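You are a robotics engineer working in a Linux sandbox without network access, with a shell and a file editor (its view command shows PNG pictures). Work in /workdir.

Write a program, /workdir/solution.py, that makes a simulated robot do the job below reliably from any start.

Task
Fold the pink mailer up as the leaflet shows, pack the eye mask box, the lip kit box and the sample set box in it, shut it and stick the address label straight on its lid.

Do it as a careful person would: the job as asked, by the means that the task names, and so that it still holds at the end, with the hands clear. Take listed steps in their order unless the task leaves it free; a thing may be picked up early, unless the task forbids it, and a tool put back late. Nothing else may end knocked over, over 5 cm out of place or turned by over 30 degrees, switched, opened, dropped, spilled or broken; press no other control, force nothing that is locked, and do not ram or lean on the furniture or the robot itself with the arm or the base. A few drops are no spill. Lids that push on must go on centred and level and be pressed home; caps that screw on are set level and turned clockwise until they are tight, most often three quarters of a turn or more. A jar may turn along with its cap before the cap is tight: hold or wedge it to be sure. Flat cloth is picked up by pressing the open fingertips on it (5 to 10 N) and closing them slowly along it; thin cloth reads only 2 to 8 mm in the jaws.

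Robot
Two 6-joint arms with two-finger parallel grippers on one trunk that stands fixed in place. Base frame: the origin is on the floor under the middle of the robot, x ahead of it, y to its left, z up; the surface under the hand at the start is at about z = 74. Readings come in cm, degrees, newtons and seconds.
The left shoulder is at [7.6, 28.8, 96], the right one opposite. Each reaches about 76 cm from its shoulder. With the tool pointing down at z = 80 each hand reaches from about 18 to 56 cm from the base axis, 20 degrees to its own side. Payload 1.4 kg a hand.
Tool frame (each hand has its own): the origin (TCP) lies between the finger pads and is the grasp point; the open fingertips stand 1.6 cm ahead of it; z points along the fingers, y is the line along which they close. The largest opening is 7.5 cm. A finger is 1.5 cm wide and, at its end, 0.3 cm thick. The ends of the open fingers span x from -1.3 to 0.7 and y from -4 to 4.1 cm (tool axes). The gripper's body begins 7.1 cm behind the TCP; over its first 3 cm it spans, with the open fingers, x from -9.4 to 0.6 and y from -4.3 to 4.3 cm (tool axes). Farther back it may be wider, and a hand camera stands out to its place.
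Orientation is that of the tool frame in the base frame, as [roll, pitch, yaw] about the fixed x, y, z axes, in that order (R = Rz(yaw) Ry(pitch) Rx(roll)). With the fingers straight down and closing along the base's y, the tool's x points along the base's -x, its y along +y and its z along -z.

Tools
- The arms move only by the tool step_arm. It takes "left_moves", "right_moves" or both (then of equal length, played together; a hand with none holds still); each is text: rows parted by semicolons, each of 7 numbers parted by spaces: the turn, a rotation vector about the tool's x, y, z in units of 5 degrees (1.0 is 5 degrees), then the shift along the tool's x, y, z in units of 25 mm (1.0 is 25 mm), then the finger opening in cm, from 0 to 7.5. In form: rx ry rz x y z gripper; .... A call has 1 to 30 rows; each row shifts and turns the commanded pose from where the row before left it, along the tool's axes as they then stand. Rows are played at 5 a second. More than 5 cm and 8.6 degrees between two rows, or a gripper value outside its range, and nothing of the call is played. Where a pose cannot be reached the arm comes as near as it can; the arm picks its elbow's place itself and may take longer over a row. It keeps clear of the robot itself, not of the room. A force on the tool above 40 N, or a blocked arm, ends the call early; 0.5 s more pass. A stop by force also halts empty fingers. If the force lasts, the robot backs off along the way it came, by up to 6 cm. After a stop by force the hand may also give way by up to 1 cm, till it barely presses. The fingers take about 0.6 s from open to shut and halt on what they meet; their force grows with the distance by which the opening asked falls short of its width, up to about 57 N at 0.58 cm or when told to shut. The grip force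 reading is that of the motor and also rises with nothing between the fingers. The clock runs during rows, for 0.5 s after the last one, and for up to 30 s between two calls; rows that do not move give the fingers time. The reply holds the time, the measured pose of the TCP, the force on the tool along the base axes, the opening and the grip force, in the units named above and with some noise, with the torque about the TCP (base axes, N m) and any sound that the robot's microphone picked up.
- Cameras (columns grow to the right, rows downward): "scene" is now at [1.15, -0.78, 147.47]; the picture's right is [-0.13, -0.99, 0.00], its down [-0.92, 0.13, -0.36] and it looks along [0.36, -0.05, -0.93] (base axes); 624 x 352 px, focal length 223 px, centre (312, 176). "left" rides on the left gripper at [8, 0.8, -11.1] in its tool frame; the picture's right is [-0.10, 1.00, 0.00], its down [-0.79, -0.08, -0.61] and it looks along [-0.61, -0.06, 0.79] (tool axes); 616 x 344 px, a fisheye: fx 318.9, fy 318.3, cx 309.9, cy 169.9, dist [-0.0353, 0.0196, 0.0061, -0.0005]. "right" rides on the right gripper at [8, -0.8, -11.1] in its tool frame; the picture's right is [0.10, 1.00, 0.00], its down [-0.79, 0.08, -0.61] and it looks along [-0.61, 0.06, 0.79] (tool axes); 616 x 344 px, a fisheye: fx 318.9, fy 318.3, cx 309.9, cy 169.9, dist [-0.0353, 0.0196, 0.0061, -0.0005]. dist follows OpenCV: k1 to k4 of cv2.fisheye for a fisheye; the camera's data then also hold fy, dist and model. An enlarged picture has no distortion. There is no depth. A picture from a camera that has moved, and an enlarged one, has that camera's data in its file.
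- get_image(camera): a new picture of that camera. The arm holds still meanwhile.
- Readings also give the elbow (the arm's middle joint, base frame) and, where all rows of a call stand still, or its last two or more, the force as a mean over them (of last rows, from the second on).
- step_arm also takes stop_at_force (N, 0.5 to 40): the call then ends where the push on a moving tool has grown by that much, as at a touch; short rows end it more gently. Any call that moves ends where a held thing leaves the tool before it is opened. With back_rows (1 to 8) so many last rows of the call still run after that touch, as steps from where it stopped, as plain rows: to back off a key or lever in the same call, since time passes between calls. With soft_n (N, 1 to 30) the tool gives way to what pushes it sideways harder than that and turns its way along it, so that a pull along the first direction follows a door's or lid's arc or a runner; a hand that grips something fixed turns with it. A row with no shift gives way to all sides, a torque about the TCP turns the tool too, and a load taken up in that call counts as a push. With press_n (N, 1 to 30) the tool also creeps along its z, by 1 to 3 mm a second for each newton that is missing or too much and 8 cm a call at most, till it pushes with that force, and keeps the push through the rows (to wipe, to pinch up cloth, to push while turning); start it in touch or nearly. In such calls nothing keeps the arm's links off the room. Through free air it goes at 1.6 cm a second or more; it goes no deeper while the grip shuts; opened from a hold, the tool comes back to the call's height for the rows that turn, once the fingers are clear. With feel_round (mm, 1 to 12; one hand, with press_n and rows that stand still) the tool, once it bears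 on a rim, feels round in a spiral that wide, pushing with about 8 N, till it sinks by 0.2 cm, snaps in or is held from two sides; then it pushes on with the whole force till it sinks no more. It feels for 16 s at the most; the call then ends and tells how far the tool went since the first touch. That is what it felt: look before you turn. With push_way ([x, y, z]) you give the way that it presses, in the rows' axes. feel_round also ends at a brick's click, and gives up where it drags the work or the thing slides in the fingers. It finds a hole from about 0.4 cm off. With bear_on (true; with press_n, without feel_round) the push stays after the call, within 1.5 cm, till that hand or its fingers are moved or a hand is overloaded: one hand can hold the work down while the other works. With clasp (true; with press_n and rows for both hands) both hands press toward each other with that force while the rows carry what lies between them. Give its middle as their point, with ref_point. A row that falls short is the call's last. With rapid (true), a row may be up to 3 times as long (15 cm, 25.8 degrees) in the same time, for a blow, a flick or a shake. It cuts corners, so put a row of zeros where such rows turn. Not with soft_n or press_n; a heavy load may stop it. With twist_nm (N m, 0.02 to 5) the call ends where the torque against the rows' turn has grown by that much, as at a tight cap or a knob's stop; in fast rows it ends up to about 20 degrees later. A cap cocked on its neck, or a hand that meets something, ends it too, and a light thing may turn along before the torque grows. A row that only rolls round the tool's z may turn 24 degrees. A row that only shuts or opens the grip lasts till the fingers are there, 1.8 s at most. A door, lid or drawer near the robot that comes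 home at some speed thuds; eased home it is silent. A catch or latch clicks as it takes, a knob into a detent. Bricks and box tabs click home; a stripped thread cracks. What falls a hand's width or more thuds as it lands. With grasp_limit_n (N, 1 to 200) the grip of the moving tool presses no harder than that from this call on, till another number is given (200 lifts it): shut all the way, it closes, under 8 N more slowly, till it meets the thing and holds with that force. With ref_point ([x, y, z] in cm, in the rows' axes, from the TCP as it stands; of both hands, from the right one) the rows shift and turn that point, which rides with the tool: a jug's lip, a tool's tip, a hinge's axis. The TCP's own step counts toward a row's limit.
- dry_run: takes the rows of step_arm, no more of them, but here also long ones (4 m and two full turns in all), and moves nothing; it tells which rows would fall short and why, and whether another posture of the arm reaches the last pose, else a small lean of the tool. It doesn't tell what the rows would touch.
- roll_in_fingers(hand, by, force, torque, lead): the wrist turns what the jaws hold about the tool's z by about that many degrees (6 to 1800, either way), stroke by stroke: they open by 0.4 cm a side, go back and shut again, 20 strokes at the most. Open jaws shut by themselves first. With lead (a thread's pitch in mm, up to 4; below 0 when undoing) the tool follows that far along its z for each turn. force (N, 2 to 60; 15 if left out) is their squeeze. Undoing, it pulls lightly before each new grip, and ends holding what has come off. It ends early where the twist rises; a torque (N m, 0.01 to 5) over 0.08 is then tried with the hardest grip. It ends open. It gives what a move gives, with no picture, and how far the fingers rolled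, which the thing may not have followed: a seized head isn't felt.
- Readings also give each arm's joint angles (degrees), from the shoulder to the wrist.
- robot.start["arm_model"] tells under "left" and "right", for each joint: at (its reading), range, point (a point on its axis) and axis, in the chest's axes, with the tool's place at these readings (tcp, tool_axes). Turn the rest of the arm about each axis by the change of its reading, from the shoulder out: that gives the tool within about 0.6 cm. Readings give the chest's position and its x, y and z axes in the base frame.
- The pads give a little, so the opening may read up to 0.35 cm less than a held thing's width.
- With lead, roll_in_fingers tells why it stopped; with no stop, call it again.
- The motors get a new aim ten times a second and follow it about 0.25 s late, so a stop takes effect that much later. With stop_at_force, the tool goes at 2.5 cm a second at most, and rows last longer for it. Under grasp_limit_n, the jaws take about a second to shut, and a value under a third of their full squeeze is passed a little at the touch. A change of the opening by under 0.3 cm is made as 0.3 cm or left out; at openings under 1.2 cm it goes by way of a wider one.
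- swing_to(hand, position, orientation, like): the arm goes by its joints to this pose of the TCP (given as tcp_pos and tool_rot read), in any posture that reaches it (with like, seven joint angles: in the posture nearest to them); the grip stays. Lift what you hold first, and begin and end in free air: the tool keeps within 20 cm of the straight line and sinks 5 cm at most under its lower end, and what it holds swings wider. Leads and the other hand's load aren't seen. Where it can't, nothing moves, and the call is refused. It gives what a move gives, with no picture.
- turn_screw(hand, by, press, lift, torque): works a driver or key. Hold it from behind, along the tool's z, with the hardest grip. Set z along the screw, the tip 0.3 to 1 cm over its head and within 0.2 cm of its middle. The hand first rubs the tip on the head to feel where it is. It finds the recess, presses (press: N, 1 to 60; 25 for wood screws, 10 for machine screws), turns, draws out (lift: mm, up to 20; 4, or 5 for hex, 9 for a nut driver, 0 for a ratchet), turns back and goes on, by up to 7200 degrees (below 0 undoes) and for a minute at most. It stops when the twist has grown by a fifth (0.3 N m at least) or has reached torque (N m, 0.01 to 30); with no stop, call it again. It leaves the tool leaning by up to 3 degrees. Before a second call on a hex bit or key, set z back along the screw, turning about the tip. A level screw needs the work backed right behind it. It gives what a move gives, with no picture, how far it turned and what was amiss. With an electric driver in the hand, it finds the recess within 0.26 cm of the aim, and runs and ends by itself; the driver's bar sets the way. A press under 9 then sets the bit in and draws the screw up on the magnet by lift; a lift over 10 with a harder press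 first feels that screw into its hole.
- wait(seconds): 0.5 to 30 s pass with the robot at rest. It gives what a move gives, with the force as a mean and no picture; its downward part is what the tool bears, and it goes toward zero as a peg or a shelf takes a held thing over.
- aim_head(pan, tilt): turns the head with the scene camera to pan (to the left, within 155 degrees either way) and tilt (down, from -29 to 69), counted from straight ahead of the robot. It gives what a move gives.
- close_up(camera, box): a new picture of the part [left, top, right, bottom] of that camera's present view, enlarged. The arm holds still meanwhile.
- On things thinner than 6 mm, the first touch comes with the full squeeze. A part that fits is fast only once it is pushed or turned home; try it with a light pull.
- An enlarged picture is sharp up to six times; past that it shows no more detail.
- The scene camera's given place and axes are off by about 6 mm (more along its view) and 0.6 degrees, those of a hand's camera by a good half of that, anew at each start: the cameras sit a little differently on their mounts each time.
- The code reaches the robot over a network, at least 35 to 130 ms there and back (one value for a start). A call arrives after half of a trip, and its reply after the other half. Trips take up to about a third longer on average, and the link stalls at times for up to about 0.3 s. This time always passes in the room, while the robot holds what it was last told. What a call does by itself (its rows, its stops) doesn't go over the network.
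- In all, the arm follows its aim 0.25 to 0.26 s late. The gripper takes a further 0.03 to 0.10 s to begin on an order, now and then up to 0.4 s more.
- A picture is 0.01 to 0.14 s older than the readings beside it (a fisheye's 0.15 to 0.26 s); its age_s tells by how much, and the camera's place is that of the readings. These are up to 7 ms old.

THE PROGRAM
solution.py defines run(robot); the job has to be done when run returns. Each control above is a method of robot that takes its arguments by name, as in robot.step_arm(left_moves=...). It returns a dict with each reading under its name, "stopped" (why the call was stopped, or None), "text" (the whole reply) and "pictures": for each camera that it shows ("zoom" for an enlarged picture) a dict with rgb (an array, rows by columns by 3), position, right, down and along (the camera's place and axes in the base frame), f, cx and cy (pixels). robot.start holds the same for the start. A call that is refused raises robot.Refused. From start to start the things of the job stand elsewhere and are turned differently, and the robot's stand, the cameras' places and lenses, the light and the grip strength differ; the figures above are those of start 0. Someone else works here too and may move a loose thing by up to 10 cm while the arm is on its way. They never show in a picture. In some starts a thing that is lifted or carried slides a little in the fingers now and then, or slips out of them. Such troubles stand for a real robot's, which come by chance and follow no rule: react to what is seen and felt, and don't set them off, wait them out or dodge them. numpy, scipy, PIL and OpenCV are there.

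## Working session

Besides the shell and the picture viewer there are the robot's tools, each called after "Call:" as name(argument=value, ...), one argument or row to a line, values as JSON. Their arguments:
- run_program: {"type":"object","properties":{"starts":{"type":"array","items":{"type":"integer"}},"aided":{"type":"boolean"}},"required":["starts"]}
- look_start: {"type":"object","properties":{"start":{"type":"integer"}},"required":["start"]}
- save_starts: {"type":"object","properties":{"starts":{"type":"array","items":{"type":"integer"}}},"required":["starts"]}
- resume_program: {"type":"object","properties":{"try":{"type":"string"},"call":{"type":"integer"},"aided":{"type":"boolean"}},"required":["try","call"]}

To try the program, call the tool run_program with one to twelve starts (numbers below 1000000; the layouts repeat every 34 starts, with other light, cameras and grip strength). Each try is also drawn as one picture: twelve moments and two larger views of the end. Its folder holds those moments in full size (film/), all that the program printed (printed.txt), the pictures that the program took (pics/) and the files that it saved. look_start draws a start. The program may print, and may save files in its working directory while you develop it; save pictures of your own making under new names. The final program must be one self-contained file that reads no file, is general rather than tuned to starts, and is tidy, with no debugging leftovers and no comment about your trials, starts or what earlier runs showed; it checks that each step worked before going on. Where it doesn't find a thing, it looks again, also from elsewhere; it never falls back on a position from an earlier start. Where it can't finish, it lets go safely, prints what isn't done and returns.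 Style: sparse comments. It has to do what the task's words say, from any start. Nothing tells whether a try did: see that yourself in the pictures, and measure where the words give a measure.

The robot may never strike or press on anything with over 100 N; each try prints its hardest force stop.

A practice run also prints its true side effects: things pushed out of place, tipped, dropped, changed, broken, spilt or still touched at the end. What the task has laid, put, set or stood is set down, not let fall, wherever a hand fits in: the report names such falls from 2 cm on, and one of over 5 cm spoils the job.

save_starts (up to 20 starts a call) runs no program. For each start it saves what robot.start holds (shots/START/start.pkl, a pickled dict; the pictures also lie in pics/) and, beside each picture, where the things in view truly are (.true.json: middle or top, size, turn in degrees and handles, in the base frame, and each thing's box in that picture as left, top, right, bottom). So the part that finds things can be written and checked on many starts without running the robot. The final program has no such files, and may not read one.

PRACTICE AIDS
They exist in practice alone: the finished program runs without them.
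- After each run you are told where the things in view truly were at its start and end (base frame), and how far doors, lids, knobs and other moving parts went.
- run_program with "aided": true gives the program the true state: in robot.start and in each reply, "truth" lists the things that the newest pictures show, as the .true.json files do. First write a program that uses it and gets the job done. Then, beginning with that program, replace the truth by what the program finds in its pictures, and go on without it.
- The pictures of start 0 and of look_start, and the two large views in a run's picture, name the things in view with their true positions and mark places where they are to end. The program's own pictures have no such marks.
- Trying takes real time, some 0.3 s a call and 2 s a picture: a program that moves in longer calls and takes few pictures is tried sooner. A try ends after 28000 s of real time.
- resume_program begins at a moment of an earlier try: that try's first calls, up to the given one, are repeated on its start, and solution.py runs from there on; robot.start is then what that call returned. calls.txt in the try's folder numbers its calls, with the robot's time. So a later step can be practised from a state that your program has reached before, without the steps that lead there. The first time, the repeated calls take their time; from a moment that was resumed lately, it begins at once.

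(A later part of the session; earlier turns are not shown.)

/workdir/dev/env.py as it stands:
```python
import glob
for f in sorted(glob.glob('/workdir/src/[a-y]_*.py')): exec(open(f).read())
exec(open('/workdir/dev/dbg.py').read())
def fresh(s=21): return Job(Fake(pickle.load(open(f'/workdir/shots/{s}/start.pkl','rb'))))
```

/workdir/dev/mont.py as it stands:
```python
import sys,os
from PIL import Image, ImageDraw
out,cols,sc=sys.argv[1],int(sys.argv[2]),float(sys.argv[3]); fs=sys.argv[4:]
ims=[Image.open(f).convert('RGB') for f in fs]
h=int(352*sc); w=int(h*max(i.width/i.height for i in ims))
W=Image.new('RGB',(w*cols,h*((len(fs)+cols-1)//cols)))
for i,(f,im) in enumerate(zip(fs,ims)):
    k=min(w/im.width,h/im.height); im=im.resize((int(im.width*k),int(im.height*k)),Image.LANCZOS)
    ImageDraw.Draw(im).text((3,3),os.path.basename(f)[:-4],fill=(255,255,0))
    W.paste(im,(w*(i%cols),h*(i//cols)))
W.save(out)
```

```bash
cd /workdir && cat src/c_view.py src/d_model.py src/e_fit.py src/f_job.py dev/dbg.py dev/dry.py dev/last.sh dev/mk.sh
```

```text
class View:
    """A picture with its camera's corrected pose."""

    def __init__(self, pic, rig, arm=None):
        self.pic, self.rig, self.arm = pic, rig, arm
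        self.rgb = cv2.GaussianBlur(pic["rgb"].astype(np.float32), (0, 0), 0.8) + 6
        self.light = np.log(self.rgb[..., 1])
        self.red = np.log(self.rgb[..., 0]) - self.light
        self.blue = np.log(self.rgb[..., 2]) - self.light
        self.size = V(*self.rgb.shape[1::-1])
        self.given = V(*pic["position"]), np.array([pic["right"], pic["down"], pic["along"]], float)
        if arm:
            self.q, self.opening = arm.q, arm.opening
            self.mount = (self.given[0] - arm.read_p) @ arm.read_R, self.given[1] @ arm.read_R
        self.place()

    def pose(self, error):
        if not self.arm:
            eye, axes = self.given
            return eye + error[:3] @ axes, turn(error[3:]).T @ axes
        p, R = self.arm.true_pose(self.q, error)
        return p + R @ (self.mount[0] + error[12:15]), self.mount[1] @ turn(error[15:]).T @ R.T

    def place(self, error=None, slip=np.zeros(6)):
        """Set the camera's pose from the calibration and a small slip of this one picture."""
        if error is None:
            error = self.arm.error if self.arm else self.rig.head_error
        eye, axes = self.pose(error)
        self.eye, self.axes = eye + slip[:3], axes @ turn(slip[3:]).T

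    def pose_jacobian(self, error):
        eye, axes = self.pose(error)
        moved = [self.pose(error + 0.1 * e) for e in np.eye(len(error))]
        return np.array([np.r_[p - eye, rotvec(a.T @ axes)] for p, a in moved]).T / 0.1

    def px(self, points):
        d, pic = (np.asarray(points, float) - self.eye) @ self.axes.T, self.pic
        if pic.get("model") == "fisheye":
            r = np.hypot(d[..., 0], d[..., 1]) + 1e-9
            t = np.arctan2(r, d[..., 2])
            scale = t * np.polyval(np.r_[pic["dist"][::-1], 1], t * t) / r
        else:
            scale = 1 / np.maximum(d[..., 2], 1e-3)
        return d[..., :2] * scale[..., None] * (pic["f"], pic.get("fy", pic["f"])) + (pic["cx"] - 0.5, pic["cy"] - 0.5)

    def rays(self, px):
        pic = self.pic
        d = (np.asarray(px, float) + 0.5 - (pic["cx"], pic["cy"])) / (pic["f"], pic.get("fy", pic["f"]))
        depth = np.ones(d.shape[:-1])
        if pic.get("model") == "fisheye":
            r = t = np.linalg.norm(d, axis=-1) + 1e-9
            for _ in range(6):
                t = r / np.polyval(np.r_[pic["dist"][::-1], 1], t * t)
            depth = r / np.tan(t)
        return np.concatenate([d, depth[..., None]], -1) @ self.axes

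    def on_level(self, px, z):
        rays = self.rays(px)
        return self.eye + rays * ((z - self.eye[2]) / np.minimum(rays[..., 2:], -1e-6))

    def sees(self, points, border=3):
        px = self.px(points)
        ahead = (points - self.eye) @ self.axes[2] > 2
        return ahead & (px > border).all(-1) & (px < self.size - 1 - border).all(-1)

    def sample(self, image, px):
        px = px.astype(np.float32)
        return cv2.remap(image, px[..., 0], px[..., 1], cv2.INTER_LINEAR, borderMode=cv2.BORDER_REPLICATE)

    def gradient(self, points, normal):
        """How the picture's coordinate along each normal grows as the point moves."""
        return np.stack([((self.px(points + 0.01 * e) - self.px(points - 0.01 * e)) * normal).sum(-1) / 0.02
                         for e in np.eye(3)], -1)


# The blank in flat coordinates: u along the floor, v towards the lid, z up from the table.
CARD = 0.3
WALL = 6.3


def _panels():
    ear = [(8.98, 6.25), (14.1, 6.25), (14.42, 6.6), (14.42, 10.4), (12.0, 11.72), (8.98, 11.98)]
    wing = [(8.18, 12.4), (9.3, 12.7), (10.4, 13.35), (11.5, 14.35), (12.5, 15.7), (13.5, 17.3),
            (13.5, 21.25), (8.18, 23.0)]
    tuck = [(7.72, 23.64), (7.72, 27.3), (7.55, 28.1), (7.1, 28.75), (6.5, 29.17), (5.7, 29.32)]

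    def flip(outline, a, b=1):
        return [(a * u, b * v) for u, v in outline]

    def both(outline):
        return outline + flip(outline, -1)[::-1]

    # name: parent, point on the crease, its axis, outline
    out = {"floor": (None, (0, 0), (1, 0), both([(9.33, -5.9), (9.33, 5.9)])),
           "front": ("floor", (0, -5.9), (-1, 0),
                     both([(9.0, -5.9), (9.0, -12.12), (1.05, -12.12), (0.85, -11.5), (0.35, -11.1)])),
           "back": ("floor", (0, 5.9), (1, 0), both([(9.0, 5.9), (9.0, 12.19)])),
           "lid": ("back", (0, 12.19), (1, 0), both([(8.18, 12.19), (8.18, 23.64)])),
           "tuck": ("lid", (0, 23.64), (1, 0), both(tuck))}
    for side, k in (("R", 1), ("L", -1)):
        for name, parent, u, outline in (
                ("outer", "floor", 9.33, [(9.33, -6.0), (15.63, -6.0), (15.63, 6.0), (9.33, 6.0)]),
                ("top", "outer" + side, 15.63, [(15.63, -5.6), (16.31, -5.6), (16.31, 5.6), (15.63, 5.6)]),
                ("inner", "top" + side, 16.31, [(16.31, -5.6), (22.42, -5.3), (22.42, 5.3), (16.31, 5.6)]),
                ("earF", "front", 8.98, flip(ear, 1, -1)), ("earB", "back", 8.98, ear), ("wing", "lid", 8.18, wing)):
            out[name + side] = (parent, (u * k, 0), (0, -k), flip(outline, k))
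    return out


PANELS = _panels()
NAMES = list(PANELS)


def _carries():
    """carries[i, j]: the crease of panel i moves panel j."""
    out = np.eye(len(NAMES), dtype=bool)
    for j, name in enumerate(NAMES[1:], 1):
        out[:, j] |= out[:, NAMES.index(PANELS[name][0])]
    return out


def _layout():
    ids = np.full((1000, 1000), -1, np.int8)
    for i, name in enumerate(NAMES):
        mask = np.zeros(ids.shape, np.uint8)
        cv2.fillPoly(mask, [np.round((np.array(PANELS[name][3]) + (25, 15)) * 320).astype(np.int32)], 1, shift=4)
        ids[mask > 0] = i
    return ids


CARRIES = _carries()
LAYOUT = _layout()


def panel_at(uv):
    cell = np.clip(np.round((uv + (25, 15)) * 20), 0, 999).astype(int)
    return LAYOUT[cell[..., 1], cell[..., 0]]


def _edge_samples(step=0.6):
    """Rows of: panel, u, v, outward direction, the panel across the crease or -1."""
    rows = []
    for i, name in enumerate(NAMES):
        outline = np.array(PANELS[name][3])
        for a, b in zip(outline, np.roll(outline, -1, 0)):
            count = max(1, int(np.linalg.norm(b - a) / step))
            normal = unit([(b - a)[1], (a - b)[0]])
            for t in (np.arange(count) + 0.5) / count:
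                p = a + (b - a) * t
                out = normal if panel_at(p - 0.15 * normal) == i else -normal
                other = int(panel_at(p + 0.12 * out))
                joined = other >= 0 and (PANELS[NAMES[other]][0] == name or PANELS[name][0] == NAMES[other])
                rows.append((i, *p, *out, other if joined else -1))
    return np.array(rows)


EDGES = _edge_samples()


class Mailer:
    """Pose of the mailer's floor and the angles of its creases."""

    def __init__(self, R, t, angles=None):
        self.R, self.t = R, np.array(t, float)
        self.angles = {**dict.fromkeys(NAMES[1:], 0.0), **(angles or {})}
        frames = {"floor": (self.R, self.t)}
        self.pivots, self.axes = np.zeros((2, len(NAMES), 3))
        for i, name in enumerate(NAMES[1:], 1):
            parent, point, axis, _ = PANELS[name]
            pivot, Q = V(*point, CARD / 2), turn(V(*axis, 0) * self.angles[name])
            R, t = frames[parent]
            frames[name] = R @ Q, t + R @ (pivot - Q @ pivot)
            self.pivots[i], self.axes[i] = R @ pivot + t, R @ V(*axis, 0)
        self.Rs, self.ts = (np.array(part) for part in zip(*frames.values()))

    @classmethod
    def lying(cls, x, y, yaw, angles=None):
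        return cls(rz(yaw), V(x, y, TABLE), angles)

    def __call__(self, u, v, z=0.0):
        return self.t + self.R @ V(u, v, z)

    def __getitem__(self, crease):
        return self.angles[crease]

    def local(self, points):
        return (np.asarray(points) - self.t) @ self.R

    @property
    def yaw(self):
        return bearing(self.R[:, 0])

    def bent(self, **angles):
        return Mailer(self.R, self.t, {**self.angles, **angles})

    def on(self, panel, u, v, z=CARD / 2):
        i = NAMES.index(panel)
        return self.Rs[i] @ V(u, v, z) + self.ts[i]

    def first_hit(self, eye, points, skip=None):
        """Along the rays from the eye through the points: the nearest panel and its range (1 at the point)."""
        start = np.einsum("kji,kj->ki", self.Rs, eye - self.ts)
        way = (points - eye) @ self.Rs
        reach = (CARD / 2 - start[:, None, 2]) / np.where(np.abs(way[..., 2]) < 1e-6, 1e-6, way[..., 2])
        hit = panel_at(start[:, None, :2] + reach[..., None] * way[..., :2]) == np.arange(len(NAMES))[:, None]
        if skip is not None:
            hit[skip, np.arange(len(points))] = False
        reach = np.where(hit & (reach > 0), reach, np.inf)
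        best = reach.min(0)
        return np.where(np.isfinite(best), reach.argmin(0), -1), best


Matches = namedtuple("Matches", "panel points normal offset scale tried")


def edge_matches(view, m, reach):
    """The model's visible edges and how far from them (px) the picture shows them, within reach (cm)."""
    k = EDGES[:, 0].astype(int)
    Rs, ts = m.Rs[k], m.ts[k]
    facing = np.sign(((view.eye - ts) * Rs[:, :, 2]).sum(1))
    points = np.einsum("nij,nj->ni", Rs, np.c_[EDGES[:, 1:3], CARD / 2 * (1 + facing)]) + ts
    outward = np.einsum("nij,nj->ni", Rs[:, :, :2], EDGES[:, 3:5])
    sight = points - view.eye
    dist = np.linalg.norm(sight, axis=1)
    across = np.cross(sight, np.cross(outward, Rs[:, :, 2]))
    across *= (np.sign((across * outward).sum(1)) / (np.linalg.norm(across, axis=1) + 1e-9))[:, None]
    ok = view.sees(points) & (np.abs((Rs[:, :, 2] * sight).sum(1)) > 0.12 * dist)
    ok &= m.first_hit(view.eye, points - 0.15 * outward, k)[1] > 1 - 0.25 / dist
    ok &= np.maximum(*[m.first_hit(view.eye, points + s * across, k)[0] for s in (0.35, 0.7)]) < 0
    if not ok.any():
        return None
    k, points, across, dist = k[ok], points[ok], across[ok], dist[ok]
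    px = view.px(points)
    along = view.px(points + 0.1 * np.cross(outward, Rs[:, :, 2])[ok]) - px
    normal = along[:, ::-1] * (1, -1) / (np.linalg.norm(along, axis=1)[:, None] + 1e-9)
    normal *= np.sign((normal * (view.px(points + 0.1 * across) - px)).sum(1))[:, None]
    scale = view.pic["f"] / dist
    span = np.clip(reach * scale, 2.5, 45)[:, None]
    steps = np.arange(-int(span.max()) - 6, int(span.max()) + 7)
    line = px[:, None] + steps[None, :, None] * normal[:, None]
    red, light = view.sample(view.red, line), view.sample(view.light, line)
    inside = (line > 0).all(2) & (line < view.size - 1).all(2)
    s = steps[4:-4]
    slope = red[:, 3:-5] - red[:, 5:-3]
    good = (red[:, :-8] - red[:, 8:] > 0.14) & (np.abs(light[:, :-8] - light[:, 8:]) < 0.45)
    good &= (np.abs(s) <= span) & inside[:, :-8] & inside[:, 8:]
    score = np.where(good, slope * np.exp(-0.5 * (s / span) ** 2), 0)
    row, j = np.arange(len(k)), np.clip(score.argmax(1), 1, len(s) - 2)
    a, b, c = slope[row, j - 1], slope[row, j], slope[row, j + 1]
    found = (score[row, j] > 0.03) & (b >= a) & (b >= c)
    offset = s[j] + np.clip(0.5 * (a - c) / np.minimum(a - 2 * b + c, -1e-6), -0.5, 0.5)
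    return Matches(k[found], points[found], normal[found], offset[found], scale[found], len(k))


def fingertip(view, k):
    """Where a hand's camera shows the end of an open finger against the pink card, or None."""
    p, R = view.arm.true_pose(view.q)
    x, y = np.round(view.px(p + R @ V(0.6, k * 3.9, 1.62))).astype(int) - 28
    patch = cv2.resize(view.rgb[y:y + 56, x:x + 56, 0], None, fx=4, fy=4, interpolation=cv2.INTER_CUBIC)
    finger, ground = np.percentile(patch[-24:], 15), np.median(patch[:40])
    if np.percentile(view.red[y:y + 20, x + 8:x + 48], 5) < 0.15:
        return None
    count, labels, stats, _ = cv2.connectedComponentsWithStats((patch < (finger + ground) / 2).astype(np.uint8))
    if count < 2 or ground < 1.7 * finger:
        return None
    rows, columns = np.nonzero(labels == 1 + stats[1:, cv2.CC_STAT_AREA].argmax())
    top = rows.min()
    end = columns[rows < top + 12]
    around = patch[max(0, top - 40):max(1, top - 12), max(0, end.min() - 24):end.max() + 24]
    if top < 30 or rows.max() < len(patch) - 1 or np.ptp(end) > 48 or around.min() < 0.8 * ground:
        return None
    return V(x, y) + (V(end.mean(), top) - 1.5) / 4


def calibrate_camera(arm, views):
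    """Fit the hand camera's mount to the fingertips: the arm's errors and their information matrix."""
    info = np.diag(arm.SPREAD ** -2.0)
    seen = {k: [px for px in (fingertip(view, k) for view in views) if px is not None] for k in (-1, 1)}
    seen = {k: np.median(px, 0) for k, px in seen.items() if px}
    if not seen:
        return arm.error, info

    def misses(error):
        views[0].place(error)
        p, R = arm.true_pose(views[0].q, error)
        return np.concatenate([views[0].px(p + R @ V(0.6, k * 3.9, 1.62)) - px for k, px in seen.items()])

    miss = misses(arm.error)
    J = np.stack([misses(arm.error + 0.1 * e) - miss for e in np.eye(len(info))], 1) / 0.1
    info = info + J.T @ J
    return arm.error - np.linalg.solve(info, J.T @ miss), info


Fit = namedtuple("Fit", "mailer share count spread")


def fit_mailer(views, start, shift=1.5, spin=4.0, free=None, priors=None, lift=0.0,
               reaches=(2.5, 1.8, 1.2, 0.8, 0.5, 0.35)):
    """Fit the mailer's pose and its free creases {name: spread} to the views.

    With priors {arm or None: (mean, information)}, the calibration of those cameras is fitted too.
    """
    free, priors = free or {}, priors or {}
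    creases = [NAMES.index(name) for name in free]
    slips = [V(.1, .1, .1, .2, .2, .2) if view.arm else V(.03, .03, .03, .02, .02, .02) for view in views]
    spread = np.r_[shift, shift, 0.03 + lift, 0.1 + 4 * lift, 0.1 + 4 * lift, spin, list(free.values()), np.concatenate(slips)]
    own, first, blocks = 6 + len(free), len(spread), {}
    for key, (mean, _) in priors.items():
        blocks[key], first = slice(first, first + len(mean)), first + len(mean)
    info, x = np.zeros((first, first)), np.zeros(first)
    info[:len(spread), :len(spread)] = np.diag(spread ** -2.0)
    for key, block in blocks.items():
        info[block, block] = priors[key][1]
    camera = [view.pose_jacobian(priors[view.arm][0]) if view.arm in priors else None for view in views]

    def state():
        for i, view in enumerate(views):
            error = priors[view.arm][0] + x[blocks[view.arm]] if view.arm in priors else None
            view.place(error, x[own + 6 * i:own + 6 * i + 6])
        angles = {name: start[name] + change for name, change in zip(free, x[6:])}
        return Mailer(turn(x[3:6]) @ start.R, start.t + x[:3], {**start.angles, **angles})

    for reach in reaches:
        m, rows, offsets, scales, tried = state(), [], [], [], 0
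        for i, view in enumerate(views):
            e = edge_matches(view, m, reach)
            if not e or not len(e.panel):
                continue
            g = view.gradient(e.points, e.normal)
            J = np.zeros((len(g), len(x)))
            J[:, :6] = np.c_[g, np.radians(np.cross(e.points - m.t, g))]
            for j, c in enumerate(creases):
                J[:, 6 + j] = np.radians(np.cross(e.points - m.pivots[c], g) @ m.axes[c]) * CARRIES[c, e.panel]
            J[:, own + 6 * i:own + 6 * i + 6] = moved = -np.c_[g, np.radians(np.cross(e.points - view.eye, g))]
            if camera[i] is not None:
                J[:, blocks[view.arm]] = moved @ camera[i]
            rows.append(J)
            offsets.append(e.offset)
            scales.append(e.scale)
            tried += e.tried
        if not rows:
            return Fit(start, 0.0, 0, dict(free))
        J, offset, scale = np.vstack(rows), np.concatenate(offsets), np.concatenate(scales)
        step = np.zeros(len(x))
        for _ in range(6):
            weight = 1 / (1 + ((offset - J @ step) / np.maximum(0.35 * reach * scale, 1.2)) ** 2) ** 2
            weight /= 1.5 ** 2 + (0.12 * scale) ** 2
            H = J.T @ (J * weight[:, None]) + info
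            step = np.linalg.solve(H, J.T @ (weight * offset) - info @ x)
        x += step
    m = state()
    for key, block in blocks.items():
        if key:
            key.error = priors[key][0] + x[block]
        else:
            views[0].rig.head_error = priors[key][0] + x[block]
    close = int((np.abs(offset - J @ step) < np.maximum(1.5, 0.15 * scale)).sum())
    return Fit(m, close / tried, close, dict(zip(free, np.sqrt(np.diag(np.linalg.inv(H)))[6:])))


class Plan:
    """The view warped onto a level plane, as seen from straight above."""

    def __init__(self, view, z, x_range, y_range, step):
        xs, ys = np.arange(*x_range, step), np.arange(*y_range, step)
        self.origin, self.step = V(xs[0], ys[0]), step
        self.points = np.stack([*np.meshgrid(xs, ys), np.full((len(ys), len(xs)), z)], -1)
        self.seen = view.sees(self.points, 1)
        px = view.px(self.points)
        self.red, self.blue, self.light = (view.sample(image, px) for image in (view.red, view.blue, view.light))

    def xy(self, cell):
        return self.origin + self.step * np.asarray(cell, float)


def table_colour(view):
    plan = Plan(view, TABLE, (25, 60), (-45, 30), 1.0)
    grey = plan.seen & (np.abs(plan.red) < 0.2) & (np.abs(plan.blue) < 0.25) & (plan.light > 4.2)
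    return [np.median(image[grey]) for image in (plan.red, plan.blue, plan.light)]


def find_blank(view):
    """Coarse pose of the flat blank and the share of it that shows pink."""
    plan = Plan(view, TABLE + CARD, (-10, 100), (-65, 70), 0.5)
    red, blue, light = table_colour(view)
    pink = plan.seen & (plan.red - red > 0.2) & (plan.red - red < 0.9) & (plan.blue - blue > -0.08)
    bare = plan.seen & ~pink & (plan.light > light - 0.5)
    evidence = pink.astype(np.float32) - bare
    grid = np.stack(np.meshgrid(*[np.arange(-31, 31.1, 0.5)] * 2), -1)
    best = (-np.inf,)
    for yaw in range(-180, 180, 3):
        shape = (panel_at(grid @ rz(yaw)[:2, :2]) >= 0).astype(np.float32)
        _, score, _, cell = cv2.minMaxLoc(cv2.matchTemplate(evidence, shape, cv2.TM_CCORR))
        best = max(best, (score / shape.sum(), *(plan.xy(cell) + 31), yaw))
    return Mailer.lying(*best[1:]), best[0]


class Job:
    def __init__(self, robot):
        self.rig = Rig(robot)
        self.left, self.right = self.rig.left, self.rig.right
        self.m = None

    def park_pose(self, arm):
        return at(V(27, 33 * arm.side, 97), ori(0), 7.5).freely()

    def park(self, *arms):
        self.rig.move({arm: [self.park_pose(arm)] for arm in arms})

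    def survey(self):
        """Find the blank and calibrate both arms and all cameras against it."""
        rig = self.rig
        self.park(self.left, self.right)
        rig.call("aim_head", pan=0, tilt=62)
        whole = rig.scene_view()
        m, score = find_blank(whole)
        if score < 0.6:
            raise Failed("the flat mailer was not found")
        m = fit_mailer([whole], m).mailer
        views = [whole, rig.scene_view(m(0, 7), 42)]
        priors = {None: (np.zeros(6), np.diag(rig.HEAD_SPREAD ** -2.0))}
        for arm in (self.right, self.left):
            own = []
            for heading, tilt, roll, height in ((15, 10, 0, 15), (75, 12, 0, 10), (45, 30, 55, 9)):
                R = ori(-arm.side * heading, tilt, -arm.side * roll)
                sight = R @ unit(V(-7.4, 0, 12.7))
                spots = sorted((m(u, v) for u, v in ((0, 0), (0, 6), (0, 12), (0, 18), (10, 0), (-10, 0))),
                               key=lambda p: np.linalg.norm(p[:2] - (45, 0)))
                poses = [at(p + sight * height / sight[2], R, 7.5) for p in spots]
                pose = next((p for p in poses if (p.p - 18 * R[:, 2])[0] > 21 and arm.reaches([p])), None)
                if pose:
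                    rig.go(arm, pose, pose)
                    own.append(rig.hand_view(arm))
            self.park(arm)
            priors[arm] = calibrate_camera(arm, own)
            views += own
        fit = fit_mailer(views, m, priors=priors)
        if fit.share < 0.4:
            raise Failed("the cameras do not agree on the mailer's place")
        self.m = fit.mailer

import pickle, json, time
np.set_printoptions(suppress=True,linewidth=200,precision=2)
TRUE={"front wall":"front","back wall":"back","lid":"lid","tuck flap":"tuck"}
for s_,k_ in (("left","L"),("right","R")):
    for a_,b_ in (("outer wall","outer"),("wall top","top"),("inner wall","inner"),("front ear","earF"),("back ear","earB"),("lid wing","wing")): TRUE[s_+" "+a_]=b_+k_
def things(r):
    t=r.get("truth") or []
    return t.get("things",[]) if isinstance(t,dict) else t
def truth(r):
    out={}
    for t in things(r):
        if "now" in t and t["name"][12:] in TRUE: out[TRUE[t["name"][12:]]]=t["now"]
        if t["name"]=="pink mailer": out["M"]=(t["centre"],t["yaw"],t["tilt"])
    if "M" in out:
        c,yaw=V(*out["M"][0]),out["M"][1]
        for t in things(r):
            n=TRUE.get(t["name"][12:],""); w={"B":"back","F":"front"}.get(n[3:4])
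            if n[:3]=="ear" and w not in out and out.get(n,0)>80 and "centre" in t:
                p=(V(*t["centre"])-c)@rz(yaw); out[w+"~"]=round(bearing((abs(p[1])-5.9,p[2]))-40.6)
    return out
def draw(view,m,color=(0,255,0),im=None):
    if im is None: im=np.ascontiguousarray(view.pic["rgb"][:,:,::-1]).copy()
    for i,n in enumerate(NAMES):
        poly=np.array(PANELS[n][3]); pts=np.concatenate([np.linspace(a,b,8) for a,b in zip(poly,np.roll(poly,-1,0))])
        P=np.c_[pts,np.full(len(pts),0.15)]@m.Rs[i].T+m.ts[i]
        if ((P-view.eye)@view.axes[2]).min()<0.5: continue
        cv2.polylines(im,[np.round(view.px(P)*8).astype(np.int32)],True,color,1,cv2.LINE_AA,3)
    return im
def sheet(ims,cols,name,size=(624,352)):
    ims=[cv2.resize(i,size,interpolation=cv2.INTER_AREA) for i in ims]; ims+=[ims[0]*0]*(-len(ims)%cols)
    cv2.imwrite(name,np.vstack([np.hstack(ims[i:i+cols]) for i in range(0,len(ims),cols)]))
class Fake:
    def __init__(s,start): s.start=start
def save(job,name):
    r=job.rig
    pickle.dump(dict(head=r.head_error,scene={k:v for k,v in r.scene.items()},m=(job.m.R,job.m.t,job.m.angles),
        arms={h:{k:v for k,v in a.__dict__.items()} for h,a in r.arms.items()},
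        extra={k:v for k,v in job.__dict__.items() if k not in('rig','left','right','m')}),open(name+".pkl","wb"))
    print("SAVED",name,"after call",NCALL[0],"t",r.reply.get("time_s"))
def restore(robot,path):
    d=pickle.load(open(path,"rb")); job=Job.__new__(Job); r=job.rig=Rig.__new__(Rig)
    r.robot=robot; r.head_error=d["head"]; r.scene=d["scene"]; r.reply=robot.start; r.arms={}
    for h,s in d["arms"].items():
        a=r.arms[h]=Arm.__new__(Arm); a.push=np.zeros(3); a.__dict__.update(s); setattr(r,h,a); setattr(job,h,a)
    job.m=Mailer(*d["m"]); job.__dict__.update(d["extra"]); return job
NCALL=[0]
_call=Rig.call
STD=("time_s","left_","right_","left joints","right joints","chest","head pan")
def _logged(self,name,**a):
    r=_call(self,name,**a); NCALL[0]+=1
    for l in r["text"].split("\n"):
        if l and not l.startswith(STD) and name!="get_image" and name!="close_up": print("   NOTE",NCALL[0],l[:300])
    return r
Rig.call=_logged
def tell(job,arm,tag="",finger=0):
    g=arm.goal; off=TIP+finger*g.grip/2*Y
    print(f"{tag} [{NCALL[0]}] {arm.name} tip",job.m.local(arm.tip(finger)),"goal",job.m.local(g.p+g.R@off),"F",arm.force@job.m.R,"dq",arm.q-arm.aim,"open",arm.opening)
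def see(job,tag="",uvz=(0,5,3),half=32):
    v=job.rig.scene_view(job.m(*uvz),half); t=truth(job.rig.reply)
    print("SEE",NCALL[0],tag,{k:x for k,x in t.items() if k=="M" or abs(x)>0.8}); return v
def peek(job,arm,tag=""):
    v=job.rig.hand_view(arm); t=truth(job.rig.reply)
    print("PEEK",NCALL[0],tag,{k:x for k,x in t.items() if k=="M" or abs(x)>0.8}); return v

def closeup(job,arm,finger,tag=""):
    p,R,g=arm.pose[:3]; c=V(310,140)+V(finger*g/2*21.7,0)
    job.rig.call("close_up",camera=arm.name,box=[int(c[0]-80),int(c[1]-45),int(c[0]+80),int(c[1]+45)]); t=truth(job.rig.reply)
    print("CLOSE",NCALL[0],tag,{k:x for k,x in t.items() if k=="M" or abs(x)>0.8})
def micro(job,arm,finger,tag="",half=28):
    p,R,g=arm.pose[:3]; c=V(310,150)+V(finger*g/2*21.7,0)
    job.rig.call("close_up",camera=arm.name,box=[int(c[0]-half),int(c[1]-half),int(c[0]+half),int(c[1]+half)]); t=truth(job.rig.reply)
    print("MICRO",NCALL[0],tag,{k:x for k,x in t.items() if k=="M" or abs(x)>0.3})
# offline dry run of solution.py's run() with a kinematic fake robot (no pictures)
import sys,pickle,re
src=open('/workdir/solution.py').read(); exec(src)
class Dry:
    def __init__(s): s.start=pickle.load(open('/workdir/shots/4/start.pkl','rb'))
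def _call(self,name,**a):
    NCALL[0]+=1
    for arm in self.arms.values(): arm.q=arm.aim.copy(); arm.opening=arm.grip; arm.read_p,arm.read_R=arm.forward(arm.q)[:2]
    self.reply=dict(stopped=None,text="",time_s=0,right_gripper_force=0,left_gripper_force=0); return self.reply
Rig.call=_call
_plan=Arm.plan
def plan(self,way,counts):
    out=_plan(self,way,counts)
    q=np.array([o[0] for o in out]); mg=np.minimum(q-self.limits[:,0],self.limits[:,1]-q).min(0)
    rm=[self.room(qq) for qq in q]
    if min(rm)<1.0: print("  WARN call",NCALL[0]+1,self.name,"room",round(min(rm),1),"step",np.argmin(rm),"/",len(rm),"joint margin",mg.round())
    return out
Arm.plan=plan
_move=Rig.move
def move(self,ways,speed=3.0,spin=6.5,**o):
    cn={a:a.counts(w,speed,spin) for a,w in ways.items()}
    if o.get("together"): cn=dict.fromkeys(ways,np.max(list(cn.values()),0))
    pl={a:[s[0] for s in _plan(a,ways[a],cn[a])] if a in ways else [a.aim] for a in (self.left,self.right)}
    l,r=pl[self.left],pl[self.right]
    g=min(self.left.gap(l[min(i,len(l)-1)],self.right,r[min(i,len(r)-1)]) for i in range(max(len(l),len(r))))
    if g<2: print("  GAP call",NCALL[0]+1,round(g,1))
    return _move(self,ways,speed,spin,**o)
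Rig.move=move
see=peek=closeup=micro=lambda *a,**k:NCALL.__setitem__(0,NCALL[0]+1)
tell=save=body=lambda *a,**k:None
def refit(job,m,*a,**k): NCALL[0]+=1; job.m=m; return m
run(Dry()); print("dry ok",NCALL[0])
#!/bin/bash
# usage: last.sh cols scale from [to]  -> montage of newest run's pictures from index
cd /workdir; r=${RUN:-$(ls -d runs/* | tail -1)}; f=$(ls $r/pics/*.png | grep -v /000_ | sed -n "${3:-1},${4:-\$}p"); python dev/mont.py m1.png $1 $2 $f; echo $r $(echo $f | wc -w)
#!/bin/bash
cd /workdir; cat src/[a-y]_*.py dev/dbg.py dev/lib.py "$@" > solution.py; python -c "import ast;ast.parse(open('/workdir/solution.py').read())"
```

View /workdir/runs/052_start4/film.png

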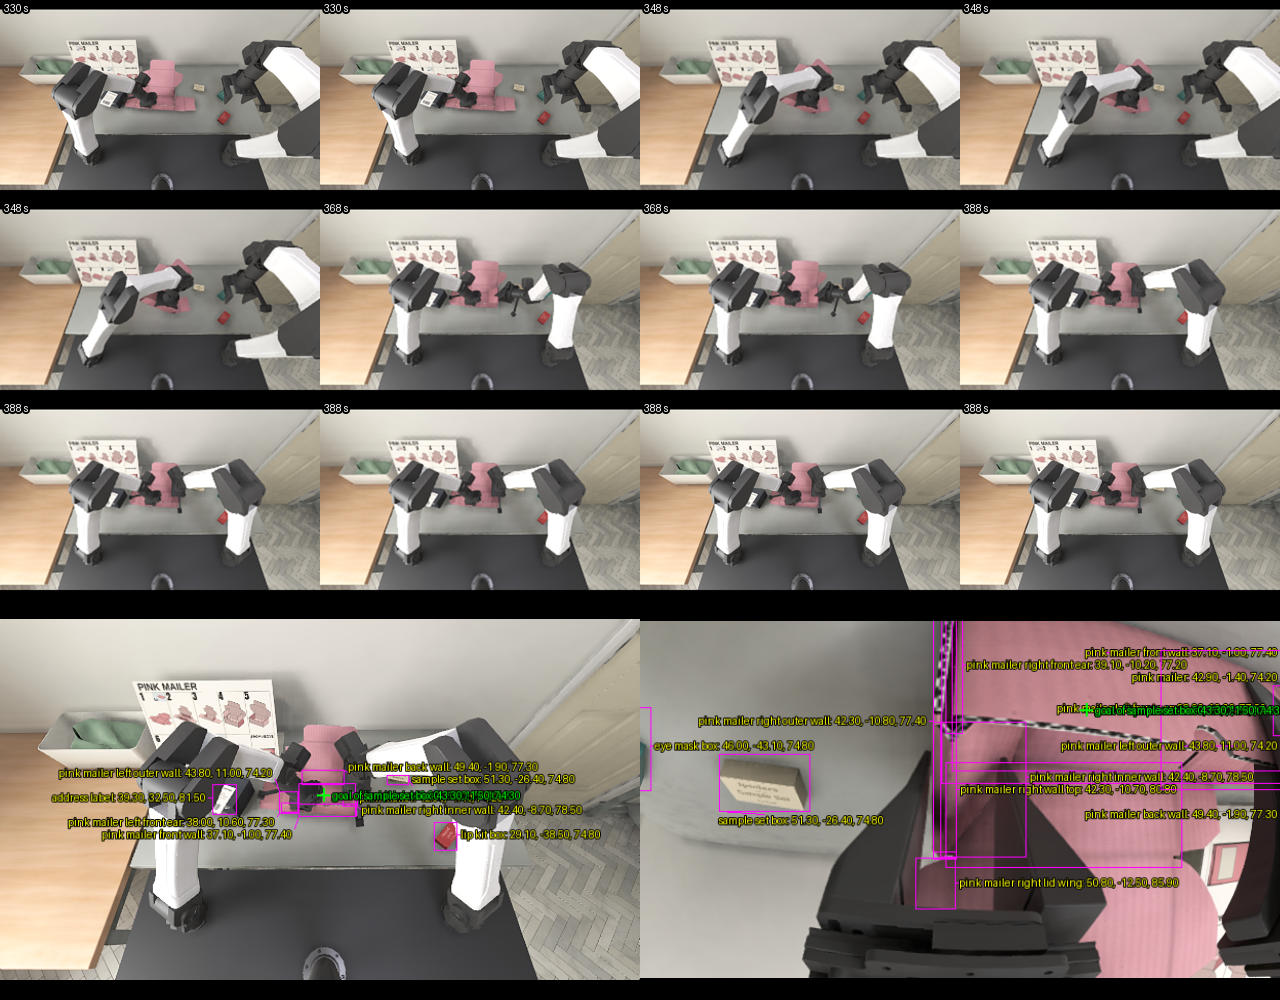

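```bash
cd /workdir && grep -v "^   NOTE" runs/052_start4/printed.txt | cut -c1-220 | head -30; dev/last.sh 4 0.7
```

```text
SEE 99  {'M': ([42.6, -1.4, 74.3], -94.0, 1), 'earFL': 1.2, 'front': 90.4, 'earBL': -1.1, 'back': 73.9, 'earFR': 82.8, 'earBR': 87.2}
   FIT [41.94 -1.86 74.  ] -93.7 tilt 0 {'front': (90, 2.0), 'back': (72, 0.5), 'outerR': (19, 1.4), 'innerR': (2, 2.9)} 0.53 129
SAVED pre after call 99 t None
5 [101] right tip [10.38 -0.19 11.34] goal [10.2  -0.3  10.99] F [ 1.91  1.53 -0.6 ] dq [-0.29 -0.7   0.16 -0.24 -0.29 -1.05] open 3.93
PEEK 102  {'M': ([42.7, -1.4, 74.3], -94.0, 1), 'innerR': 4.2, 'topR': 5.2, 'earFL': 1.2, 'front': 90.1, 'outerR': 82.7, 'earFR': 89.1, 'earBR': 87.2, 'wingR': -9.9, 'back~': 73}
7 [103] right tip [ 6.52 -0.04 10.12] goal [ 6.5 -0.3  8.8] F [1.68 0.41 2.5 ] dq [-0.45 -1.58 -0.02 -0.5  -1.31 -0.99] open 7.1
PEEK 104  {'M': ([42.8, -1.3, 74.3], -94.0, 1), 'topR': 31.4, 'innerR': 13.3, 'outerR': 90.4, 'earFL': 1.2, 'earFR': 90.0, 'earBR': 92.8, 'front': 90.1, 'wingR': -9.9, 'back~': 74}
9 [105] right tip [6.82 0.15 7.86] goal [ 6.9 -0.3  6. ] F [ 2.76 -0.73  5.2 ] dq [-0.47 -1.96 -0.13 -1.2  -2.05 -0.54] open 6.04
PEEK 106  {'M': ([42.8, -1.3, 74.3], -94.0, 1), 'topR': 61.8, 'outerR': 90.4, 'earFR': 90.0, 'innerR': 12.5, 'earBR': 99.5, 'earFL': 1.2, 'front': 90.2, 'wingR': -9.9, 'back~': 74}
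press [107] right tip [7.36 0.08 5.77] goal [ 6.9 -0.3  6. ] F [-0.45 -0.64 14.4 ] dq [-0.62 -0.14 -0.15  0.75  0.93 -1.31] open 6.14
PEEK 108  {'M': ([42.8, -1.3, 74.2], -94.0, 0), 'outerR': 89.2, 'topR': 47.7, 'earFR': 89.5, 'innerR': 73.5, 'earBR': 92.4, 'earFL': 1.2, 'front': 91.4, 'back': 74.1}
press [109] right tip [ 7.51 -0.14  5.13] goal [ 6.9 -0.3  6. ] F [-1.53  0.59 25.  ] dq [-0.63  0.45  0.09  1.05  1.65 -1.75] open 6.24
PEEK 110  {'M': ([42.8, -1.3, 74.2], -94.0, 0), 'outerR': 89.1, 'topR': 49.3, 'earFR': 89.5, 'innerR': 73.1, 'earBR': 92.1, 'earFL': 1.2, 'front': 91.4, 'back': 74.3}
SEE 111  {'M': ([42.8, -1.3, 74.2], -94.0, 0), 'outerR': 89.1, 'topR': 49.3, 'earFR': 89.5, 'innerR': 73.1, 'earBR': 92.1, 'earFL': 1.2, 'front': 91.4, 'back': 74.4}
press [112] right tip [ 7.62 -0.1   5.06] goal [ 6.9 -0.3  6. ] F [-1.62  0.49 23.1 ] dq [-0.74  0.41  0.13  1.2   1.86 -1.82] open 6.2
PEEK 113  {'M': ([42.8, -1.3, 74.2], -94.0, 0), 'outerR': 87.5, 'topR': 53.8, 'earFR': 89.4, 'innerR': 71.6, 'earBR': 88.7, 'earFL': 1.2, 'front': 91.4, 'back': 75.7}
SAVED pressed after call 113 t None
(6.9, 5.1, 4.0, 45, 22) [114] right tip [ 7.22 -0.13  4.77] goal [ 6.9  -0.3   5.09] F [-1.08  1.23  9.6 ] dq [ 0.15 -0.2   0.25 -0.14  1.6  -0.84] open 3.86
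PEEK 115  {'M': ([42.8, -1.3, 74.2], -94.0, 0), 'outerR': 88.3, 'topR': 47.5, 'innerR': 90.2, 'earFR': 89.5, 'earBR': 89.0, 'earFL': 1.2, 'front': 91.5, 'back': 76.1}
(7.2, 4.3, 2.8, 30, 24) [117] right tip [ 7.36 -0.07  4.62] goal [ 7.21 -0.31  4.29] F [-1.37  1.01  5.3 ] dq [-0.07 -0.76  0.48 -0.81  0.27 -0.67] open 2.61
PEEK 118  {'M': ([42.8, -1.3, 74.2], -94.0, 0), 'topR': 40.6, 'outerR': 89.1, 'innerR': 107.3, 'earFR': 89.5, 'earBR': 89.3, 'earFL': 1.2, 'front': 91.2, 'back': 76.9}
(7.75, 3.6, 1.9, 15, 25) [119] right tip [ 7.45 -0.19  4.33] goal [ 7.76 -0.31  3.59] F [ 0.99 -2.85  9.3 ] dq [-0.06 -1.05 -0.17  0.55 -0.49  0.09] open 2.11
PEEK 120  {'M': ([42.9, -1.3, 74.2], -94.0, 0), 'topR': 42.2, 'innerR': 110.8, 'outerR': 89.3, 'earFR': 89.5, 'earBR': 89.3, 'earFL': 1.2, 'front': 91.2, 'wingR': -9.9, 'back~': 79}
(8.5, 3.2, 0.6, 0, 25) [121] right tip [ 8.37 -0.14  3.77] goal [ 8.52 -0.31  3.19] F [ 0.33 -0.38  6.1 ] dq [-0.05 -0.83 -0.23  0.72  0.36  0.6 ] open 0.92
PEEK 122  {'M': ([42.9, -1.3, 74.2], -94.0, 0), 'topR': 52.6, 'innerR': 123.7, 'outerR': 90.5, 'earFR': 90.1, 'earBR': 90.0, 'earFL': 1.2, 'front': 91.3, 'wingR': -9.9, 'back~': 81}
PEEK 124 open {'M': ([42.9, -1.4, 74.2], -94.0, 0), 'topR': 39.2, 'innerR': 107.1, 'outerR': 88.7, 'earFR': 89.5, 'earBR': 89.2, 'earFL': 1.2, 'front': 90.7, 'back': 79.6, 'wingR': -9.9}
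runs/052_start4 14
```

```bash
cd /workdir; cat dev/body.py | head -45; tail -22 runs/040_start4/solution.py; tail -25 runs/047_start4/solution.py; ls runs/052_start4/pics
```

```text
exec(open('/workdir/dev/env.py').read())
import re,collections
data=pickle.load(open('runs/032_start4/body.pkl','rb'))
job=restore(Fake(None),"/workdir/runs/021_start4/cal.pkl"); Rt=job.right
print(data[3][1][:500])
rows=[]
for way,text in data:
    k=re.search(r"short: row ([\d, ]+) \(",text)
    if not k: continue
    first=int(k[1].split(",")[0]); 
    why=re.search(r"row (\d+): ([a-z' ]+)",text)
    if first==1 or "body" not in why[2]: continue
    i=first-1; p=(way[i][0]+way[i-1][0])/2; q,miss=Rt.inverse(p,way[i][1],None,1.0)
    if miss>0.1: continue
    rows.append((*Rt.forward(q)[:3],first,int(why[1]),q))
print(len(rows),np.mean([r[3]==r[4] for r in rows]))
im=np.full((700,1400,3),255,np.uint8)
def px(x,z,o): return (int(o+x*20),int(700-(z-72)*20))
for p,R,pts,_,_,q in rows:
    for P,col in ((p+R@V(8.5,.8,-12),(0,0,255)),(pts[3],(255,0,0)),(pts[4],(255,200,0)),(p+R@V(-4.4,0,-14),(0,160,0)),(p+R@TIP,(0,0,0))):
        cv2.circle(im,px(P[0],P[2],0),3,col,-1); cv2.circle(im,(int(700+P[0]*20),int(100-P[1]*12)),3,col,-1)
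for x in range(0,35,5): cv2.line(im,(x*20,0),(x*20,700),(200,200,200)); cv2.putText(im,str(x),(x*20,690),0,.5,(0,0,0)); cv2.line(im,(700+x*20,0),(700+x*20,700),(200,200,200))
for z in range(75,106,5): cv2.line(im,px(0,z,0),px(35,z,0),(200,200,200)); cv2.putText(im,str(z),px(0,z,0),0,.5,(0,0,0))
cv2.imwrite('m1.png',im)

from scipy.optimize import least_squares
def spheres(p,R,pts,x):
    T=lambda *v:p+R@V(*v)
    caps=[(pts[2],pts[3],6),(pts[3],pts[4],4.7),(T(-3.8,0,-18.4),T(-4.9,0,-11.7),4.3),(T(-4.4,-x[3],-9),T(-4.4,x[3],-9),x[4]),(T(0,0,-14),T(8.5,0,-12),x[5]),(T(-4,2.6,-7),T(0,2,1.6),x[6]),(T(-4,-2.6,-7),T(0,-2,1.6),x[6])]
    return np.vstack([np.linspace(a,b,8) for a,b,_ in caps]),np.repeat([c[2] for c in caps],8)
def d(x,r):
    c,rr=spheres(*r[:3],x)
    o=np.c_[c[:,0]-x[0],np.maximum(x[1]-c[:,2],c[:,2]-x[2]),np.abs(c[:,1])-x[7]]
    return np.linalg.norm(np.maximum(o,0),axis=1)+np.minimum(o.max(1),0)-rr
x0=V(15.5,80,87,1,4,2,1.5,40)
for z in (70,84):
    x0[1]=z
    s=least_squares(lambda x:np.r_[[d(x,r).min() for r in rows],0.2*(x-x0)],x0,loss="soft_l1",f_scale=0.5); f=s.fun[:len(rows)]
    print(s.x,np.percentile(f,[2,10,50,90,98]),np.bincount([d(s.x,r).argmin()//8 for r in rows]))
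for r,e in list(zip(rows,f))[:60]:
    if abs(e)>1.5: print(r[0].round(),r[1][:,2].round(1),r[1][:,0].round(1),r[5].round(),e.round(1),d(s.x,r).argmin()//8)
def run(robot):
    job=restore(robot,"/workdir/runs/039_start4/ears.pkl"); NCALL[0]=81; rig=job.rig
    L,Rt=job.left,job.right; A=L.goal
    rig.go(L,A.moved(-3*Z),A.moved(-3*Z),speed=1); tell(job,L,"press")
    A=L.pose; rig.go(L,A.opened(0),A.opened(1.5),A.opened(1.5),A.opened(1.5))
    m=refit(job,job.m.bent(front=80,back=64,earBR=88,earFR=84),dict(front=4,back=5,earBR=6,earFR=6,wingR=8))
    rig.go(L,wall_pose(m,85,1.5,lean=32),*[wall_pose(m,91,0,lean=32)]*4); tell(job,L,"H2")
    def bp(th,g): return at(m.bent(back=th,earBR=90).on("earBR",8.98+3.2,5.9+3.2),side_tool(m,1,0,35+(th-90)*0.4),g)
    S=bp(64,4); rig.go(Rt,S.back(7).freely(),S); peek(job,Rt)
    rig.go(Rt,*[bp(64,0)]*4,*[bp(th,0) for th in (72,80,88,94,94)]); see(job,"pulled",uvz=(4,0,3),half=20)
    S=bp(84,3); rig.go(Rt,bp(84,0),S,S,S.back(7)); job.park(Rt)
    m=refit(job,m.bent(front=90,back=77),dict(front=3,back=5,earBR=6,earFR=6,wingR=8)); save(job,"ready")
    m3=Mailer.lying(36,8,-90)
    way=[wall_pose(rolled(between(m,m3,t),1,50*t),92,0,lean=32) for t in np.linspace(0,1,9)]
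    rig.go(L,*way); tell(job,L); see(job); rig.call("wait",seconds=4)
    rig.go(L,*way[::-1],way[0].pushing(-3*Z))
    m=refit(job,m.bent(outerR=25),dict(front=3,back=5,earBR=6,earFR=6,outerR=8,innerR=4)); save(job,"pre")
    way=roll_way(m); U=m.R[:,0]
    rig.go(Rt,way[0].moved(5*U+5*Z).freely(),way[0].moved(5*U),way[0])
    for a,b in ((1,3),(3,5),(5,7),(7,9),(9,11),(11,13)):
        rig.go(Rt,*way[a:b],speed=1.5); tell(job,Rt,b,1); peek(job,Rt); see(job,uvz=(6,0,3),half=20)
    save(job,"rolled")
    m1=Mailer.lying(37,-7,-90); A=P(m1,9.0,3.6,0); rig.go(Rt,A,A,speed=1)
    m=refit(job,m1.bent(front=90,back=81,outerR=90,topR=58,innerR=120,earBR=90,earFR=90,wingR=-10),dict(front=2,back=3))
    U=-m.R[:,0]
    def back(a): return at(m.bent(earBL=a).on("earBL",-8.98-3.5,5.9+1.8,-0.35),side_tool(m,-1,45,np.interp(a,(0,130),(0,40))),0)
    S=back(-20)
    rig.go(L,S.moved(6*U+6*Z).freely(),S._replace(p=S.p+4*U),S)
    rig.go(L,*[back(a) for a in range(0,181,15)],speed=2); tell(job,L); see(job,uvz=(-4,0,3),half=20)
    rig.call("wait",seconds=3)
    rig.go(L,*[back(a) for a in range(150,59,-15)],back(60).moved(4*U+6*Z))
    def front(a): c,s=cs(a); return at(m(-9-3.6*c-0.4*s,-5.9+3.6*s-0.6*c,3.8),side_tool(m,-1,20,np.interp(a,(0,120),(10,0))),0)
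    S=front(-30)
    rig.go(L,S.moved(8*Z).freely(),S)
    rig.go(L,*[front(a) for a in range(-15,181,15)],speed=2); tell(job,L,"front"); see(job,uvz=(-4,0,3),half=20)
    rig.call("wait",seconds=3)
    rig.go(L,*[front(a) for a in range(165,59,-15)],front(60).moved(4*U+8*Z))
    m=refit(job,m.bent(earBL=90,earFL=90),dict(front=2,back=2,earBL=8,earFL=8),uvz=(-4,0,3),half=24); save(job,"leftears")
    def bp(th,g): return at(m.bent(back=th,earBL=90).on("earBL",-8.98-4.0,5.9+2.8),side_tool(m,-1,0,30+(th-90)*0.4),g)
    S=bp(81,4); rig.go(L,S.back(7).freely(),S); peek(job,L)
    rig.go(L,*[bp(81,0)]*4); tell(job,L,"pinch"); see(job)
    for F in (0,8,16):
        C=bp(92,0).pushing(-F*Z); rig.go(L,C,C); tell(job,L,F); see(job)
    save(job,"upright")
    for F in (8,14,22):
        rig.go(Rt,A.pushing(-F*Z),A.pushing(-F*Z)); tell(job,Rt,"drag",1); peek(job,Rt)
    C=Rt.pose.opened(3); rig.go(Rt,C,C,C,C); peek(job,Rt,"open")
128_zoom.json
128_zoom.png
130_zoom.json
130_zoom.png
133_right.json
133_right.png
135_right.json
135_right.png
137_right.json
137_right.png
140_right.json
140_right.png
142_right.json
142_right.png
143_zoom.json
143_zoom.png
145_right.json
145_right.png
147_right.json
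147_right.png
150_right.json
150_right.png
152_right.json
152_right.png
154_right.json
154_right.png
157_right.json
157_right.png
```

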